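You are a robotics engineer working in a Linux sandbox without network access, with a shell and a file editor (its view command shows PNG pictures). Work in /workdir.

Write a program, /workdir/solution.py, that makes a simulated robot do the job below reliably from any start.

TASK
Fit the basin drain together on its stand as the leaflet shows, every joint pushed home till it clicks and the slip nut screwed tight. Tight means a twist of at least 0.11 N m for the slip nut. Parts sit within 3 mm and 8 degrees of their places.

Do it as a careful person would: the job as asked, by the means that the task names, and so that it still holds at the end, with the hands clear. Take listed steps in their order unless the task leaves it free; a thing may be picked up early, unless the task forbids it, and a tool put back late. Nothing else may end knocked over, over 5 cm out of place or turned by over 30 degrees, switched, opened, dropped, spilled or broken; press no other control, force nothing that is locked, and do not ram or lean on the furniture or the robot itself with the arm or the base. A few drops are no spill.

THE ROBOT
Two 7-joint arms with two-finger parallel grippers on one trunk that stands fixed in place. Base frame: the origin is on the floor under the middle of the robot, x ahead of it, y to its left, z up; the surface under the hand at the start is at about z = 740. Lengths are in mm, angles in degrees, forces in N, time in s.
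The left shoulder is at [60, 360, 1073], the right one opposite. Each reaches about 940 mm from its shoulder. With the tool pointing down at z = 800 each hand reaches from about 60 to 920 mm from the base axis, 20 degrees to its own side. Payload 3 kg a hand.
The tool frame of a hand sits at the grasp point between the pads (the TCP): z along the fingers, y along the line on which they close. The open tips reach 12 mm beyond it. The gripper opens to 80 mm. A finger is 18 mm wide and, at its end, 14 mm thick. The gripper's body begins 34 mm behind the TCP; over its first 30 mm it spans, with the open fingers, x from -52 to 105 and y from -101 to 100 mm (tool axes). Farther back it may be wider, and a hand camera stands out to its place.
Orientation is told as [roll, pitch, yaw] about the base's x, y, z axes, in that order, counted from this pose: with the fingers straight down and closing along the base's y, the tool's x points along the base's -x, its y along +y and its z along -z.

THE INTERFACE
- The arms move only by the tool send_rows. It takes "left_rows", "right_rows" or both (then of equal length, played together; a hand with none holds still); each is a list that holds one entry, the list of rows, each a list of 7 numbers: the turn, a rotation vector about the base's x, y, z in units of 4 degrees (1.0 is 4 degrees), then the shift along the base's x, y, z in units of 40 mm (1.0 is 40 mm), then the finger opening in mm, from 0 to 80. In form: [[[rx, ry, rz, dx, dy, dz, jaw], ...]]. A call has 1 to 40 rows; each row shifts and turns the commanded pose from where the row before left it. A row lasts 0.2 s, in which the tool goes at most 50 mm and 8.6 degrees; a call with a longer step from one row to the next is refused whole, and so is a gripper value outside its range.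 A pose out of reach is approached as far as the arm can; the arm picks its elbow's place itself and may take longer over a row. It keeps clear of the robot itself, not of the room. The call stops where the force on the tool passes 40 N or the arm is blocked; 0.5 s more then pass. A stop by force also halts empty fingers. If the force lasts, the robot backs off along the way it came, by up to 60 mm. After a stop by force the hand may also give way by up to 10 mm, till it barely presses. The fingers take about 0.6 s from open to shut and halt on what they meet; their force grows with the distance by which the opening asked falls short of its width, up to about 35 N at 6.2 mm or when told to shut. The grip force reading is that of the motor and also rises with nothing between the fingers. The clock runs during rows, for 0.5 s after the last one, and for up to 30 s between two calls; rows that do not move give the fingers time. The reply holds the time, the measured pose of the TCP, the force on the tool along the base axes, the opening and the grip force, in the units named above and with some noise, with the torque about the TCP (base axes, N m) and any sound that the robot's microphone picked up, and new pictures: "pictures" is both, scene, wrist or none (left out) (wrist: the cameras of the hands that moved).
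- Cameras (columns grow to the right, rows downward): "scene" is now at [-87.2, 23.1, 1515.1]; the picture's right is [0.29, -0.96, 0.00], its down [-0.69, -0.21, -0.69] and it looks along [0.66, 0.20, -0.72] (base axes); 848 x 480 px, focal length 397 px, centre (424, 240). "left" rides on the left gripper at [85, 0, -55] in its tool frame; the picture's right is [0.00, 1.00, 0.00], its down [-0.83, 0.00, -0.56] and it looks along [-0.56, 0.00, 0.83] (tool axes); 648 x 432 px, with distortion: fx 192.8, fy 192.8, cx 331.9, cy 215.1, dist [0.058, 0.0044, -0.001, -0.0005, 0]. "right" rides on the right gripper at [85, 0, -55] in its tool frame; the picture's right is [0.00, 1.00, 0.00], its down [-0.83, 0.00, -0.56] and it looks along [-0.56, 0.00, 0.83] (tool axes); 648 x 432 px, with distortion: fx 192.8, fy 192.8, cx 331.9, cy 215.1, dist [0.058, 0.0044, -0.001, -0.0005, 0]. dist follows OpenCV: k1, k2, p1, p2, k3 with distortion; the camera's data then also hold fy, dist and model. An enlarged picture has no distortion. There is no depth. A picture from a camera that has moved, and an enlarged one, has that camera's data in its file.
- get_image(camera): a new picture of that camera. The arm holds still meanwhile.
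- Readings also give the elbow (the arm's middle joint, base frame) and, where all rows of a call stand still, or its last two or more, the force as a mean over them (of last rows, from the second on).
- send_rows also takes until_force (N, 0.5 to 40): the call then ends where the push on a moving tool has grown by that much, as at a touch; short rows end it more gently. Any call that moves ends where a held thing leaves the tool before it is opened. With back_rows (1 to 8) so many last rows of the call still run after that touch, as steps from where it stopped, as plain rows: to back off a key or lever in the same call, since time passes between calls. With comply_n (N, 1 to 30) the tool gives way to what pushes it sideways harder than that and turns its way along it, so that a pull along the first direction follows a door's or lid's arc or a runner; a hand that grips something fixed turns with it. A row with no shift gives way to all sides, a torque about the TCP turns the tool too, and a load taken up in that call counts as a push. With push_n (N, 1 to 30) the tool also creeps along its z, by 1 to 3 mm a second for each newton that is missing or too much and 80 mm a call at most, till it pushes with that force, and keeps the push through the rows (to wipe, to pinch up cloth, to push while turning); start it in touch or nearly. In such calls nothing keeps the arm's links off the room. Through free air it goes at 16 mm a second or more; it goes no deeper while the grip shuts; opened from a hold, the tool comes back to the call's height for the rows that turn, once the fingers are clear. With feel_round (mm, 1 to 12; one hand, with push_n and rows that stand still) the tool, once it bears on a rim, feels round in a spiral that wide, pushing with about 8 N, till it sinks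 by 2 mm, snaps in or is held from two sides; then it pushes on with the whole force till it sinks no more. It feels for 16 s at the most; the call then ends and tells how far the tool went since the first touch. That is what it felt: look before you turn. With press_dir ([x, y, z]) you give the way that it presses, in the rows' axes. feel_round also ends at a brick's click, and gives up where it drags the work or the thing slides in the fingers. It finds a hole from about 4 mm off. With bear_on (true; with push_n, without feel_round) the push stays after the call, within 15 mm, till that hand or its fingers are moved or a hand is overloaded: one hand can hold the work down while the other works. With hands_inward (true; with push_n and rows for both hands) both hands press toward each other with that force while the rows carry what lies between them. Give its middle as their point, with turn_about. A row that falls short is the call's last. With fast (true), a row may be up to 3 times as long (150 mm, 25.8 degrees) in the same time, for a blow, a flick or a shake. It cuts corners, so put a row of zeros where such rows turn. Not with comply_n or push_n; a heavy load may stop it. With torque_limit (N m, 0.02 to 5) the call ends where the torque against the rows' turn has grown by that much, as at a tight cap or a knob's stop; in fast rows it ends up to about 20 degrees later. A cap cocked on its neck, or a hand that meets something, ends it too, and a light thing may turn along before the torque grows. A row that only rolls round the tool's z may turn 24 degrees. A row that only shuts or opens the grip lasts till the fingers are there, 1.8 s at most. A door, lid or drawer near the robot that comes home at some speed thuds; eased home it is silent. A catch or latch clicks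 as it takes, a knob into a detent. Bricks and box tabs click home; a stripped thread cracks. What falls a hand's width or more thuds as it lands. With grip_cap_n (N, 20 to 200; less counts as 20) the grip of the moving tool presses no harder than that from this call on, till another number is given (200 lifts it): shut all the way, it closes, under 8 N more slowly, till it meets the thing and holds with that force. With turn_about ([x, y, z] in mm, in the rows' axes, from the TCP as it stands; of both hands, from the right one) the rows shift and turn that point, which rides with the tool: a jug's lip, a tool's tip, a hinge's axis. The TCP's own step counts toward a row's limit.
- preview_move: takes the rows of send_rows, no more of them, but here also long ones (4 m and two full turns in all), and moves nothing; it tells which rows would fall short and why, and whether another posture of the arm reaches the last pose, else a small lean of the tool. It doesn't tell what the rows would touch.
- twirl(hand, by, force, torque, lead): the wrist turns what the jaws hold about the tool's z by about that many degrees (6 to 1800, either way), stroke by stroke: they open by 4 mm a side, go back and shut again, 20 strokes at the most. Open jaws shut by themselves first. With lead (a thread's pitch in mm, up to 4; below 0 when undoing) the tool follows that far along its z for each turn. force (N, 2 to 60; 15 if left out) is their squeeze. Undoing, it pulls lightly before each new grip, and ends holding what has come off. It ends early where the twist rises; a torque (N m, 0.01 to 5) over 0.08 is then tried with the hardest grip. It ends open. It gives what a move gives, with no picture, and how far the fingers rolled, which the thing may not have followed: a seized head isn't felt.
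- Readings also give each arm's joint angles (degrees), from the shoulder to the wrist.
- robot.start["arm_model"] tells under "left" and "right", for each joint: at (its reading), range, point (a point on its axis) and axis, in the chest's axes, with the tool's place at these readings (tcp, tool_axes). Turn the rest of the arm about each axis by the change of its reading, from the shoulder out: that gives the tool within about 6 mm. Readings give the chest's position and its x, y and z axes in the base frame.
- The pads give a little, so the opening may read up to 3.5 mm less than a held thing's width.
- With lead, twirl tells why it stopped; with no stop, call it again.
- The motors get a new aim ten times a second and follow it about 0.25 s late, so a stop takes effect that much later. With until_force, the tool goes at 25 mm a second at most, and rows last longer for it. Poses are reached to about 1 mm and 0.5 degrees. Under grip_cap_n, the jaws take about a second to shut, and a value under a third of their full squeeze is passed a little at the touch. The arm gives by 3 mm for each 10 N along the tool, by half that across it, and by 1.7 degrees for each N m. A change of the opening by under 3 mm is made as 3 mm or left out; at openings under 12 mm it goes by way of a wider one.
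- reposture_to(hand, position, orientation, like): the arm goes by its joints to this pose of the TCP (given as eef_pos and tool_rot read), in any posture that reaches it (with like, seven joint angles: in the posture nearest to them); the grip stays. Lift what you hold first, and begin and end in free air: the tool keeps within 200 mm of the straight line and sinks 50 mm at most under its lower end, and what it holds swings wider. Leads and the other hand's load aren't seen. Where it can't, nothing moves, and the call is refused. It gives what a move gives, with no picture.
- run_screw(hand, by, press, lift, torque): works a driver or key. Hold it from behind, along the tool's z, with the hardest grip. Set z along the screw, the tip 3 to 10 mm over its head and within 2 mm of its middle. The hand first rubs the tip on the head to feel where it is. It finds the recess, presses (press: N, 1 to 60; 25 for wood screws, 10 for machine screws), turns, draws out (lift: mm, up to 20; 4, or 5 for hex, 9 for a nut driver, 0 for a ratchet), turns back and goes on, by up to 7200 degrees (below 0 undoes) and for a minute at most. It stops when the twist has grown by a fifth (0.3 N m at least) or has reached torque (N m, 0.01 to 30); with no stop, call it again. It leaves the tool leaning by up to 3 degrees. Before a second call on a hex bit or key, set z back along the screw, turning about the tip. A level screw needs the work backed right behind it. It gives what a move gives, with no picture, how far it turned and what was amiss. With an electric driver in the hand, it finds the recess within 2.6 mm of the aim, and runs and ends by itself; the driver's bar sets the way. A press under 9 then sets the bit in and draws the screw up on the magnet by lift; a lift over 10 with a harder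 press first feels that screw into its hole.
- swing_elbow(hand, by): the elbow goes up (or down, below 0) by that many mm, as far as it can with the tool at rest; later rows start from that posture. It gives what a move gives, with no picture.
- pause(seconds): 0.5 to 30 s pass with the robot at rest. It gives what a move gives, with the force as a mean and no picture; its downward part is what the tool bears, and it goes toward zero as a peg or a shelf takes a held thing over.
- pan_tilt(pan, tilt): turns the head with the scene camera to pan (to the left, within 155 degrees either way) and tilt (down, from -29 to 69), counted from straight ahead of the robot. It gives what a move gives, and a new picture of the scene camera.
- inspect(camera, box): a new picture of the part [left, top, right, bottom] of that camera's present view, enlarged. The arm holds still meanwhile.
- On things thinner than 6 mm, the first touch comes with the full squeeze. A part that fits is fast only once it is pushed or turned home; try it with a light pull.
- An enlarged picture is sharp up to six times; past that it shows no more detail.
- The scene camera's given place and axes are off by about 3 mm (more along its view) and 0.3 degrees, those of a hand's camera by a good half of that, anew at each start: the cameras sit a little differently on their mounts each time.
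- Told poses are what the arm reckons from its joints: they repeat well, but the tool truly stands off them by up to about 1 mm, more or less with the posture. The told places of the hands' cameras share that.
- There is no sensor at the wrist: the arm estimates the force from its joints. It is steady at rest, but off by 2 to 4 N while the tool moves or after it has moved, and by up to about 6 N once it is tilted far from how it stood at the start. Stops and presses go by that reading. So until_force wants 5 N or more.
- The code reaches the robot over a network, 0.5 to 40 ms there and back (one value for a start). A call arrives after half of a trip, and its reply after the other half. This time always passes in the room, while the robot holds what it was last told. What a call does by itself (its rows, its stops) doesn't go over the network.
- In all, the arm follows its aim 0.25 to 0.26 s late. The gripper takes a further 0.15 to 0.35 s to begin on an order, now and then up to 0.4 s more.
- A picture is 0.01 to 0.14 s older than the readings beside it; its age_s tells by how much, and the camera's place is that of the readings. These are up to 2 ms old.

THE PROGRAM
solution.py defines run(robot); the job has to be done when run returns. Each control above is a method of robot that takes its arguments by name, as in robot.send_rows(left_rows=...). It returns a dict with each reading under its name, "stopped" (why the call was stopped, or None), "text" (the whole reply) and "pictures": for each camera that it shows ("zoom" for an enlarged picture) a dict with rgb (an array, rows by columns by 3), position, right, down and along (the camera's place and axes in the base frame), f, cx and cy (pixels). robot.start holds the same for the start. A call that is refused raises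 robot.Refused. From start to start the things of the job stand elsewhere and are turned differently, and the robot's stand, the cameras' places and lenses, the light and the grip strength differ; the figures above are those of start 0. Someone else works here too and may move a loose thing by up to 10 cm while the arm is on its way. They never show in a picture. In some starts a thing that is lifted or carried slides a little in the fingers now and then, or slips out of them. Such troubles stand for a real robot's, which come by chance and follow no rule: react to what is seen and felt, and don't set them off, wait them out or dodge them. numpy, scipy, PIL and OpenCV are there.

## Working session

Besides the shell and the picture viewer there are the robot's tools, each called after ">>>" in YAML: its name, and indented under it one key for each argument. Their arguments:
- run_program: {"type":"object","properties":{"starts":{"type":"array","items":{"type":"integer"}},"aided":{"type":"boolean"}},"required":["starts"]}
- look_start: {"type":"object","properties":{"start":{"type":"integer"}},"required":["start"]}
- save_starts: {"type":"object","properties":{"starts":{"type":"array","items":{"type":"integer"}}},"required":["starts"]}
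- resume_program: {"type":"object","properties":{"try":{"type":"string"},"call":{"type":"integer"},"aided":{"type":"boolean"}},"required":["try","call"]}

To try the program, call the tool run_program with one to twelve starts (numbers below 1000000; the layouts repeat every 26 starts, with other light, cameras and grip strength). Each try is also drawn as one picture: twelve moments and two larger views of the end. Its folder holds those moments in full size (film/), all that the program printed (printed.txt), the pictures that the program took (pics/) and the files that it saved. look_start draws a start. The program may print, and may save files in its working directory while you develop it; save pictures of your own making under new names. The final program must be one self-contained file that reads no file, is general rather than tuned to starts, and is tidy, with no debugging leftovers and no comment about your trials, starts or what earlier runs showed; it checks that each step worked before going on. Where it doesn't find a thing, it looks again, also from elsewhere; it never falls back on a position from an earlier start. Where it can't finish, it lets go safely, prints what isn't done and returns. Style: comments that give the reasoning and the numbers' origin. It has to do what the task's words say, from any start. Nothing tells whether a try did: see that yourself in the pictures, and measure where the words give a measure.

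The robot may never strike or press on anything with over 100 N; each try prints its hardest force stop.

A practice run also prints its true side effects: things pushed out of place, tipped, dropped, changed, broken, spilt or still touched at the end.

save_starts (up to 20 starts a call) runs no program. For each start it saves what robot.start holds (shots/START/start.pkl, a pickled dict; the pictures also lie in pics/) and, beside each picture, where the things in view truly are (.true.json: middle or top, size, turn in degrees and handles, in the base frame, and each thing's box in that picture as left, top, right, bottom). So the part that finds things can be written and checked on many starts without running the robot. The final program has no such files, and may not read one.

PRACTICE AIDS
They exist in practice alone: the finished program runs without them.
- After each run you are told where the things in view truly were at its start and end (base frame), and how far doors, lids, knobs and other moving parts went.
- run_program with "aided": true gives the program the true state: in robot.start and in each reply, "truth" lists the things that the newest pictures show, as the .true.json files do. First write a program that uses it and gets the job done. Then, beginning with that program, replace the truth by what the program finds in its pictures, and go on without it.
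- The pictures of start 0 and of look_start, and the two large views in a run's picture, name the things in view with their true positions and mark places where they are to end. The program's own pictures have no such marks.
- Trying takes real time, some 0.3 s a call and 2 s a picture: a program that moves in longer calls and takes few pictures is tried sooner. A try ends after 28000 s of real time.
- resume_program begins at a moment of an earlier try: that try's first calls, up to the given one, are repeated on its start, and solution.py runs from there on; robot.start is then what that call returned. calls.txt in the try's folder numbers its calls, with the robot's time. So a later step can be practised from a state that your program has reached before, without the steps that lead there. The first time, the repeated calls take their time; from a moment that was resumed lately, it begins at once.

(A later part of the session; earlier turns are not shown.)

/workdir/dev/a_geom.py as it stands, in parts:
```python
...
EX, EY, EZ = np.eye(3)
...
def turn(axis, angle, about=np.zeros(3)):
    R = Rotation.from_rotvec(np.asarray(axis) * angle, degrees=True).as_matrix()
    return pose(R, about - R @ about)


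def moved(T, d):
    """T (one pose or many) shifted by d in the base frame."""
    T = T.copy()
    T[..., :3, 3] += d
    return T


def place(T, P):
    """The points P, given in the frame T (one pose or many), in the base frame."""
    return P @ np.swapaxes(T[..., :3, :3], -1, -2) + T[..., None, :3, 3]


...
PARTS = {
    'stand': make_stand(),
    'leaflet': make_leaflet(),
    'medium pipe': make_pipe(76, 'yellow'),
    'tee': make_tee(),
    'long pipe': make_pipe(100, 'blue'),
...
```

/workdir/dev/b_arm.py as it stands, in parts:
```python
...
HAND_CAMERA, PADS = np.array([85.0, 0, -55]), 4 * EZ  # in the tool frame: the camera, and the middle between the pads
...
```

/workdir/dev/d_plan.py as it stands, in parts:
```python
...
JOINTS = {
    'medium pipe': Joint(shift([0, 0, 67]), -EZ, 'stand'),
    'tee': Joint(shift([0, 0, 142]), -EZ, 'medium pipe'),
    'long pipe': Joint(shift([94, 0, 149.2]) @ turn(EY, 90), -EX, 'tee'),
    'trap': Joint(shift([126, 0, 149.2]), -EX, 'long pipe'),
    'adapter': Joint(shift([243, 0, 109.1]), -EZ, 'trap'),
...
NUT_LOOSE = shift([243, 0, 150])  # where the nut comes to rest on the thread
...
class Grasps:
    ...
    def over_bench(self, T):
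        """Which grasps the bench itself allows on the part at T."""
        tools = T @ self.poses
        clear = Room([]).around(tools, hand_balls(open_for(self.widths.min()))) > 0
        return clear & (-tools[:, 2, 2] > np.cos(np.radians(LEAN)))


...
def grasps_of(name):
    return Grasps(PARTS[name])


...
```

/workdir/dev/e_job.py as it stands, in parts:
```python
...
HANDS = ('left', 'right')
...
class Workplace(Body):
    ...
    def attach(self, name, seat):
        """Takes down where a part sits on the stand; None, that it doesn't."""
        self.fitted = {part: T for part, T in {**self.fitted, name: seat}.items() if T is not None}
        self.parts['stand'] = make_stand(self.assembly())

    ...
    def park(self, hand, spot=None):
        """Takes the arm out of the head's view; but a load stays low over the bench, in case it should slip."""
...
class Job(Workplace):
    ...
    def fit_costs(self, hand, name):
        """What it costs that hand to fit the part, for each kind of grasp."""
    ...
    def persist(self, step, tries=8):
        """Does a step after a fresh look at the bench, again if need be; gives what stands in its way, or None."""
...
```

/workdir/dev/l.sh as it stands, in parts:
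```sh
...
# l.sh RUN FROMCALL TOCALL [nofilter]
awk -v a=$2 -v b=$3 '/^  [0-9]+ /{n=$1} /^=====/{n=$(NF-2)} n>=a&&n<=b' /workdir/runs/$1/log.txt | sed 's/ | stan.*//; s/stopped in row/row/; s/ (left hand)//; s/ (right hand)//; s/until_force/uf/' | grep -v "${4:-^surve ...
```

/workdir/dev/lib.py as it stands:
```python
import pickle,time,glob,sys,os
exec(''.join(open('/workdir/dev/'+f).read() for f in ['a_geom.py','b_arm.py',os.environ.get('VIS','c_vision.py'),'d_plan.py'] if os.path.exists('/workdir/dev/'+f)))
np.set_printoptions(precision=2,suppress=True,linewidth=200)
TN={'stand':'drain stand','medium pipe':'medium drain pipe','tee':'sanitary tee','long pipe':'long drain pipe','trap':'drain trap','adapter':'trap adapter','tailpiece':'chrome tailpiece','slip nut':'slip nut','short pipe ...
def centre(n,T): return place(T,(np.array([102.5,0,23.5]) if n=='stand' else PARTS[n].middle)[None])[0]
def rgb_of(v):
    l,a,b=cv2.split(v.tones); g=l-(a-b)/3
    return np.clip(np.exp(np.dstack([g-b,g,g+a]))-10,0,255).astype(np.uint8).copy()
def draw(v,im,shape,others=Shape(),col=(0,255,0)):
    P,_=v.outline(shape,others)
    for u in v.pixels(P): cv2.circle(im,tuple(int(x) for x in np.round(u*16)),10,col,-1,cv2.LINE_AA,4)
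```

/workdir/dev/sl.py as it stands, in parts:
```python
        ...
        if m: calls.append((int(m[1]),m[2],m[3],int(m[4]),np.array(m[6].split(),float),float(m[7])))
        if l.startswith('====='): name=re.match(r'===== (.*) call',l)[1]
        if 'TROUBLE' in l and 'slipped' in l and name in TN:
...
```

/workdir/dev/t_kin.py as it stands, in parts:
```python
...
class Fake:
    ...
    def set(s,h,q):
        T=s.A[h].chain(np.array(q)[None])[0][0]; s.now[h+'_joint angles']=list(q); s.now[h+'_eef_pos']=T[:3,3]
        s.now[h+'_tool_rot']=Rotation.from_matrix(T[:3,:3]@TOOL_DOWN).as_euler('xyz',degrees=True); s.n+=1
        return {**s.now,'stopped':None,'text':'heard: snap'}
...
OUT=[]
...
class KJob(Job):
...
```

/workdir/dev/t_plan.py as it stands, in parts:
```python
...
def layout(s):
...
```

```bash
cd /workdir/dev; sed -i "s/if l.startswith('====='): name/if re.match(r'===== (.*) call',l): name/" sl.py; (python3 sl.py '038*'; python3 sl.py '04*') | tr -s ' '; grep -B14 -A3 "TROUBLE" ../runs/043_start175/log.txt | head -18 | sed 's/ | stan.*//' | tr -s ' ' | cut -c1-170
```

```text
038147 tee grip+1 calls 1s pick [584 359 843] s [584 359 843] -> s [585 359 883] w37 lands [586 298 778]
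038154 tee grip+1 calls 1s pick [884 413 770] s [884 413 770] -> s [884 414 810] w0 lands [857 459 769]
040159 tee grip+1 calls 4s pick [621 452 884] s [621 452 884] -> r [765 371 940] w0 lands [622 456 795]
041159 shor grip+3 calls 5s pick [609 54 787] r [602 58 936] -> r [670 114 968] w2 lands [558 47 764]
043168 trap grip+1 calls 1s pick [854 -39 775] s [854 -39 775] -> s [854 -38 815] w14 lands [ 847 -114 768]
043175 tee grip+1 calls 4s pick [795 547 810] s [795 547 810] -> r [715 485 884] w0 lands [838 587 769]
043176 slip grip+3 calls 6s pick [617 546 755] r [617 546 905] -> r [690 448 936] w0 lands [682 463 748]
 33 repo l t81 [ 619.1 431.3 1050.2] [-24.1 -17.1 -47.3] F [-1.5 -0.3 0.2] w63.7 dq2 
 34 repo l t83 [ 449.7 480.5 1170.5] [ 0.2 -0.2 -0.1] F [ 0.6 -0.6 -0.2] w63.7 dq0 
survey lon 0.83 sho 0.84 cap 0.88 tra 0.82 sta 0.67 tee 0.78 ada 0.83 sli 0.88 tai 0.88 bias [ 0.6 -2.1 0. ] wall 726
plan tee ('left', 'hold', array([ 0., 3., -46.]), 'z', array([-0., -0., -1.]), 'q', array([ -14., 53., 0., 69., -0., 58., -179.]), array([559.3, 388.8, 768.3])) 0.3s
 37 send l t87 [ 449.9 480.3 1170.4] [ 0.1 -0.1 0.2] F [ 0.4 -0.3 -0.2] w76.7 
 38 repo l t89 [ 660. 529. 1081.3] [ -0.1 0.2 -82.3] F [-3. 1.3 1.4] w76.7 dq1 
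 39 repo l t92 [795.3 545.5 855.8] [ 0. -0.5 -164.9] F [-1.3 -0.3 0.1] w76.7 dq1 
search tee v040 m0.77 [835.3 576.7 767.1] err[ 0.3 -0.3 -0.9] 1.8s
 41 send l t95 [794.9 548.5 841. ] [ 0.2 0.1 -164.7] F [-1.2 0.3 0.4] w76.7 
 42 send l t98 {'until_force': 14} [795.2 547.9 769.9] [ -0.1 0.1 -165. ] F [-0.9 1. 0.5] w76.7 tee [835, 577, 768] y105.0 t90
 43 send l t100 [795.1 548. 769.9] [ -0.1 0.1 -165. ] F [-1.1 1. 0.6] w56.4 
 44 send l t101 [795.8 547.7 810. ] [ -0.1 0.2 -165. ] F [-0.8 -0.1 -0.9] w46.3 ['stopped in row 4 (left hand): the held thing left the tool'] tee [838, 587, 769] y100.0 
hold tee v045 0.16 best 0.36 n12 moved [0. 0. 0.] [0. 0. 0.] [836. 576.4 807.3] err[ -2. -10.6 38.3]
 46 repo l t105 [715.1 485.9 884.6] [ 0.2 0. -52.8] F [-0.6 1.6 -0.3] w0.0 dq0 
TROUBLE 46 the part slipped out of the fingers
 47 repo l t107 [ 605.5 496.2 1066.3] [ 0.5 -0.1 -26.4] F [-0.9 0.5 0.4] w0.0 dq4 
 48 repo l t108 [ 449.8 480.3 1169.8] [ 0.1 -0.2 0. ] F [ 0.3 0.2 -0.7] w0.0 dq0 
search tee v050 m0.77 [838.2 587. 768. ] err[ 0.2 0. -1. ] 5.2s
```

```bash
cd /workdir/dev; python3 pz.py 042_start171 1 330 | tr -d '\n' | sed -E 's/@[0-9]+//g; s/(s[0-9]+) (s[0-9]+ )+(s[0-9]+)/\1-\3/g; s/ z\[[^]]*\]//g; s/, /,/g' | tr -s ' ' | cut -c1-3500; python3 pz.py 042_start171 1 300 10 150 >/dev/null
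```

```text
r1 [2 [450,481,1171]] r3 [4 [450,-330,1150]] p5 [6 head] [7 head] [8 [450,481,1171]] s9 r10 r11 [12 [665,575,850]] s13-s17 [18 [677,557,807]] r19 r20 r21 [22 [631,214,937]] [23 [631,214,937]] s24 [25 [784,294,874]] s26-s42 [43 [784,295,874]] s44-s54 [55 [784,295,874]] s56-s71 [72 [784,294,874]] s73-s86 [87 [784,295,874]] s88-s104 [105 [784,295,874]] s106-s121 [122 [785,294,874]] s123-s134 [135 [784,295,874]] s136-s138 r139 r140 r141 r142 [143 head] [144 head] [145 [677,538,861]] r146 r147 r148 [149 [607,301,929]] [150 [607,302,929]] s151 [152 [781,299,872]] s153-s166 [167 [781,297,874]] s168-s182 [183 [780,297,875]] s184-s195 r196 r197 r198 r199 [200 head] [201 head] s202 r203 r204 [205 [768,504,852]] s206-s209 [210 [765,533,810]] r211 r212 r213 [214 head] [215 head] r216 [217 [600,540,1120]] r218 r219 [220 [600,231,1121]] r221 r222 [223 [600,-90,1120]] r224 s225 r226 r227 [228 [665,534,838]] s229-s233 [234 [621,507,810]] r235 r236 r237 [238 [784,302,996]] [239 [784,302,996]] r240 r241 r242 [243 head] [244 head] r245 r246 r247 [248 [845,310,996]] [249 [845,310,996]] [250 [845,310,996]] s251 [252 [788,306,971]] s253-s267 [268 [789,307,971]] s269-s283 [284 [789,307,970]] s285-s309 r310 r311 r312 r313 [314 head] [315 head] [316 [677,534,861]] r317 r318 r319 [320 [833,372,1021]] [321 [833,372,1021]] [322 [833,372,1021]] s323 [324 [786,305,959]] s325-s330
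```

View /workdir/dev/m.png

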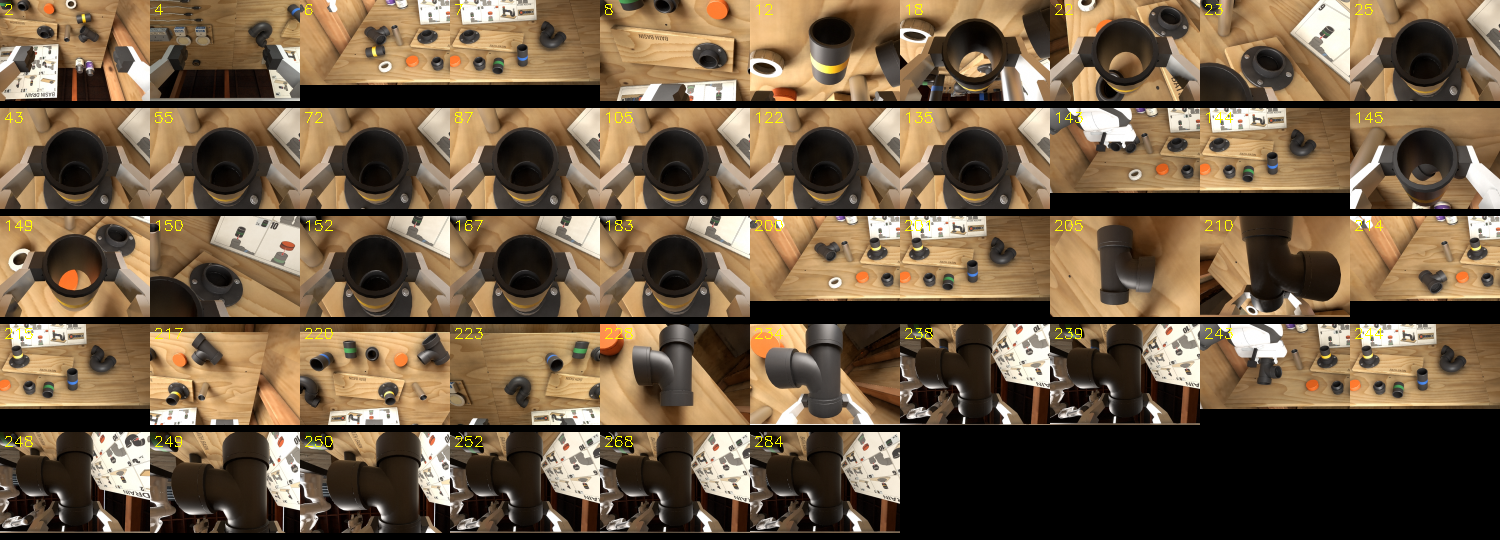

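```bash
cd /workdir/dev
cat > pl.sh <<'E'
#!/bin/bash
python3 /workdir/dev/pz.py "$@" | tr -d '\n' | sed -E 's/@[0-9]+//g; s/(s[0-9]+) (s[0-9]+ )+(s[0-9]+)/\1-\3/g; s/, /,/g; s/\[([0-9]+) head\] ?\[[0-9]+ head\]/H\1/g' | tr -s ' '; echo
E
chmod +x pl.sh; ./pl.sh 042_start170 34 100 8 180; cp m.png m0.png; ./pl.sh 042_start176 200 310 8 180; python3 -c "
import cv2,numpy as np
cv2.imwrite('m.png',np.vstack([cv2.imread('m0.png'),cv2.imread('m.png')]))"
```

```text
s34-s38 r39 r40 H41 r43 [44 [601,540,1120] z[0.0,-0.0,-1.0]] r45 s46 r47 r48 [49 [753,570,854] z[0.1,-0.3,-1.0]] s50-s54 [55 [759,549,812] z[0.1,-0.3,-1.0]] r56 r57 r58 r59 r60 [61 [639,428,883] z[0.3,1.0,-0.0]] s62-s65 r66 r67 r68 s69 r70 [71 [640,431,930] z[-0.0,-0.0,-1.0]] s72-s75 r76 H77 r79 [80 [601,230,1121] z[0.0,0.0,-1.0]] r81 s82 r83 r84 [85 [671,328,864] z[-0.2,0.0,-1.0]] s86-s89 [90 [653,330,828] z[-0.2,0.0,-1.0]] r91 r92 r93 r94 [95 [827,321,993] z[0.9,-0.4,-0.0]] r96 r97 r98 r99 [100 head]
r200 r201 H202 s204 r205 r206 [207 [628,478,880] z[-0.0,0.0,-1.0]] s208-s213 r214 r215 H216 r218 r219 [220 [653,488,880] z[-0.0,-0.0,-1.0]] s221-s228 r229 r230 H231 r233 r234 [235 [681,477,880] z[-0.0,-0.0,-1.0]] s236-s241 r242 r243 H244 r246 r247 [248 [785,487,879] z[-0.0,-0.0,-1.0]] s249-s254 r255 r256 H257 r259 r260 [261 [754,496,880] z[-0.0,-0.0,-1.0]] s262-s267 r268 r269 H270 r272 r273 [274 [681,480,866] z[-0.0,-0.0,-1.0]] s275-s280 r281 r282 H283 H285 r287 r288 [289 [664,557,880] z[0.2,-0.2,-1.0]] s290-s295 r296 r297 H298 r300 r301 [302 [699,559,879] z[0.2,-0.2,-1.0]] s303-s309 r310
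```

View /workdir/dev/m.png

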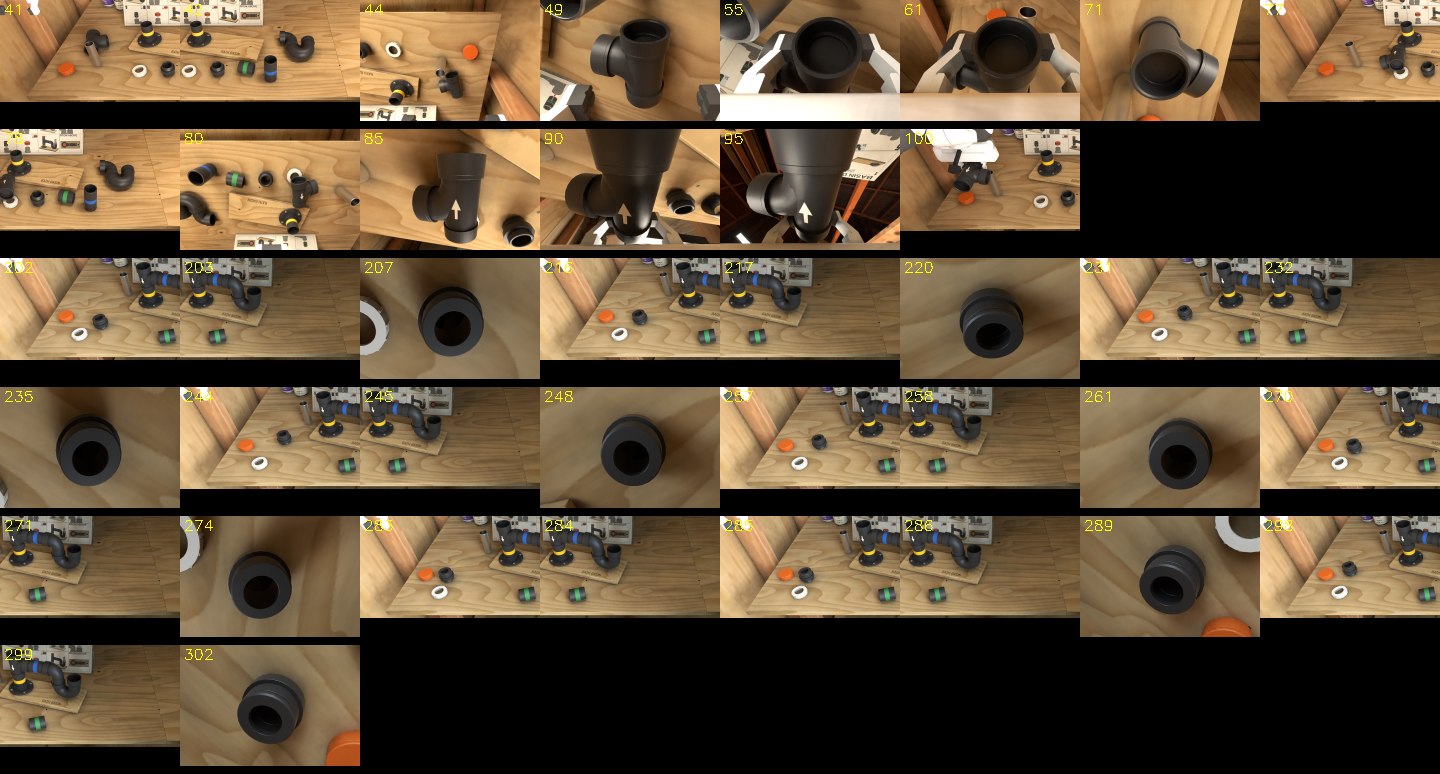

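```bash
cd /workdir/dev
cat t_plan.py | head -20; cat > t_rest.py <<'E'
# every part in every rest, near where it lay: can the job go on?
from t_kin import *
def one(s,name,k,yaw):
    st,at=layout(s); r=Fake(st); j=KJob(r); OUT.clear(); t0=time.time()
    for h in HANDS: j.park(h)
    j.at=at; j.wall={1:830,21:778}.get(s,731); j.front=min(place(T,PARTS[n].skin)[:,0].min() for n,T in at.items())
    for n in JOINTS:
        if n==name: break
        j.at.pop(n); j.attach(n,NUT_LOOSE if n=='slip nut' else JOINTS[n].seat)
    c=place(j.at[name],PARTS[name].middle[None])[0]*[1,1,0]; j.at[name]=moved(turn(EZ,yaw)@PARTS[name].rests[k],c)
    tr=j.persist(functools.partial(j.fit,name),tries=1)
    print(s,name,'rest',k,' '.join(OUT)[:120],'<<%s>>'%tr if tr else '','%.0fs'%(time.time()-t0),flush=True)
if __name__=='__main__':
    s=int(sys.argv[1]); rng=np.random.default_rng(s)
    for name in sys.argv[2:] or JOINTS:
        for k in range(len(PARTS[name].rests)): one(s,name,k,rng.uniform(0,360))
E
export OMP_NUM_THREADS=1; (timeout 570 python3 t_rest.py 20 adapter 'slip nut' cap tailpiece 'short pipe' 2>&1 | grep -v Setback >o1.txt & timeout 570 python3 t_rest.py 20 tee trap 'medium pipe' 'long pipe' 2>&1 | grep -v Setback >o2.txt; wait); cat o1.txt o2.txt | cut -c1-200
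```

```text
from lib import *
import json
def layout(s):
    st=pickle.load(open(f'../shots/{s}/start.pkl','rb')); th={}
    for c in ['scene','left','right']:
        for t in json.load(open(f'../shots/{s}/pics/000_{c}.true.json'))['things']: th.setdefault(t['name'],t)
    at={}
    for n,k in TN.items():
        if n=='leaflet': continue
        t=th[k]; p=PARTS[n]; c=np.array(t['centre'])*[1,1,0]; Y=turn(EZ,t['yaw'])
        if n=='stand': at[n]=shift(c+740*EZ)@Y@shift([-102.5,0,0])
        elif n=='trap': at[n]=shift(c)@turn(EZ,t['yaw']+90)@p.rests[0]
        elif t['tilt']<45: at[n]=shift(c)@Y@p.rests[0]
        else: at[n]=shift(c)@Y@p.rests[1]
    at['leaflet']=shift([max(at['stand'][0,3]+125,900),at['stand'][1,3]-100,740]) if s!=3 else shift([912,173,740])
    return st,at

if __name__=='__main__':
  for s in map(int,sys.argv[1:]):
    st,at=layout(s); chest=pose(np.array(st['chest axes']).T,st['chest position']); A={h:Arm(st['arm_model'][h],chest) for h in('left','right')}
20 adapter rest 0 ada:l  4s
20 adapter rest 1 ada:NONE ada:NONE ada:NONE ada:NONE drag:('left', [27.0, 22.0, 0.0]) ada:NONE ada:NONE ada:NONE ada:NONE drag:('left', [ <<no settled way to take the adapter>> 121s
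20 adapter rest 2 ada:l  4s
20 slip nut rest 0 sli:l  3s
20 slip nut rest 1 sli:NONE sli:l> sli:l  9s
20 slip nut rest 2 sli:l  2s
20 cap rest 0 cap:l  2s
20 cap rest 1 cap:NONE cap:l> cap:l  7s
20 cap rest 2 cap:l  2s
20 tailpiece rest 0 tai:l  3s
20 tailpiece rest 1 tai:l  3s
20 short pipe rest 0 sho:l  3s
20 short pipe rest 1 sho:l  3s
20 tee rest 0 tee:l  2s
20 tee rest 1 tee:l> tee:l  5s
20 tee rest 2 tee:l  2s
20 tee rest 3 tee:l> tee:l  4s
20 tee rest 4 tee:l  2s
20 trap rest 0 tra:r  9s
20 trap rest 1 tra:NONE tra:NONE tra:r> sho:l sho:l tra:r> tra:r d106 d106  39s
20 medium pipe rest 0 med:l  2s
20 medium pipe rest 1 med:l  4s
20 long pipe rest 0 lon:r  7s
20 long pipe rest 1 lon:r  6s
```

```bash
cd /workdir/dev; cat > o1.py <<'E'
from t_kin import *
g=grasps_of('adapter'); P=PARTS['adapter']
def desc(m):
    ang=np.degrees(np.arccos(-g.poses[m,2,2])).round(); pad=place(g.poses[m],PADS[None])[:,0,2].round(); cam=np.sign(g.poses[m,2,0].round(2))
    return sorted(set(zip(g.widths[m].round().astype(int).tolist(),ang.astype(int).tolist())))
print('all',desc(np.ones(len(g.poses),bool)))
for k,r in enumerate(P.rests): print(k,desc(g.over_bench(r)))
for n in ('slip nut','cap'):
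    g=grasps_of(n); print(n,desc(g.over_bench(PARTS[n].rests[1])))
E
python3 o1.py
```

```text
all [(43, -9223372036854775808), (43, 0), (43, 15), (43, 30), (43, 45), (43, 60), (43, 75), (43, 90), (43, 105), (55, -9223372036854775808), (55, 0), (55, 15), (55, 30), (55, 45), (55, 60), (55, 75), (55, 90), (55, 105), (55, 180)]
0 [(43, -9223372036854775808), (43, 0), (43, 15), (43, 30), (43, 45), (43, 60), (43, 75), (55, -9223372036854775808), (55, 0), (55, 15), (55, 30), (55, 45), (55, 60)]
1 [(55, -9223372036854775808), (55, 180)]
2 [(43, 30), (43, 45), (43, 60), (43, 75), (43, 90), (43, 105), (55, 30), (55, 45), (55, 60), (55, 75), (55, 90), (55, 105)]
slip nut [(54, -9223372036854775808), (54, 165), (54, 180)]
cap [(55, -9223372036854775808), (55, 165), (55, 180)]
```

```bash
cd /workdir/dev; ls; wc -l a_geom.py b_arm.py c_vision.py d_plan.py e_job.py
```

```text
a_geom.py
b_arm.py
bak1
bak2
basic.py
both.sh
c1.py
c2.py
c3.pkl
c3.py
c4.py
c5.py
c_vision.old
c_vision.py
cases.pkl
cases.py
d1.py
d2.py
d3.py
d4.py
d5.py
d6.py
d_plan.old
d_plan.py
ds.py
ds1.py
ds2.py
ds3.py
ds4.py
ds_0.pkl
ds_1.pkl
ds_rows.pkl
e1.py
e_job.old
e_job.py
ed.py
f_dev.py
final_v1.py
final_v2.py
g1.py
g2.py
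g3.py
g4.py
g5.py
g6.py
geo0.py
h1.py
h2.py
h3.py
kin.txt
l.sh
last.sh
lg.sh
lib.py
look_new.pkl
look_old.pkl
m.png
m0.png
m1.png
m2.png
mk.sh
mkd.sh
mont.py
o1.png
o1.py
o1.txt
o2.png
o2.py
o2.txt
o3.png
o3.py
o4.png
o4.py
off.py
p1.py
pl.sh
pz.py
rec.py
s1.py
s2.py
s3.py
s4.py
s5.py
sl.py
st1.py
st2.py
state_110.pkl
stop.py
summ.py
t2.py
t3.py
t4.py
t5.py
t6.py
t_arm.py
t_cmp.py
t_drop.py
t_false.py
t_hold.py
t_kin.py
t_look.py
t_part.py
t_plan.py
t_rest.py
t_survey.py
tq.sh
x.py
x1.py
x2.py
x3.py
x4.py
x5.py
x6.py
x7.py
   345 a_geom.py
   134 b_arm.py
   264 c_vision.py
   397 d_plan.py
   903 e_job.py
  2043 total
```

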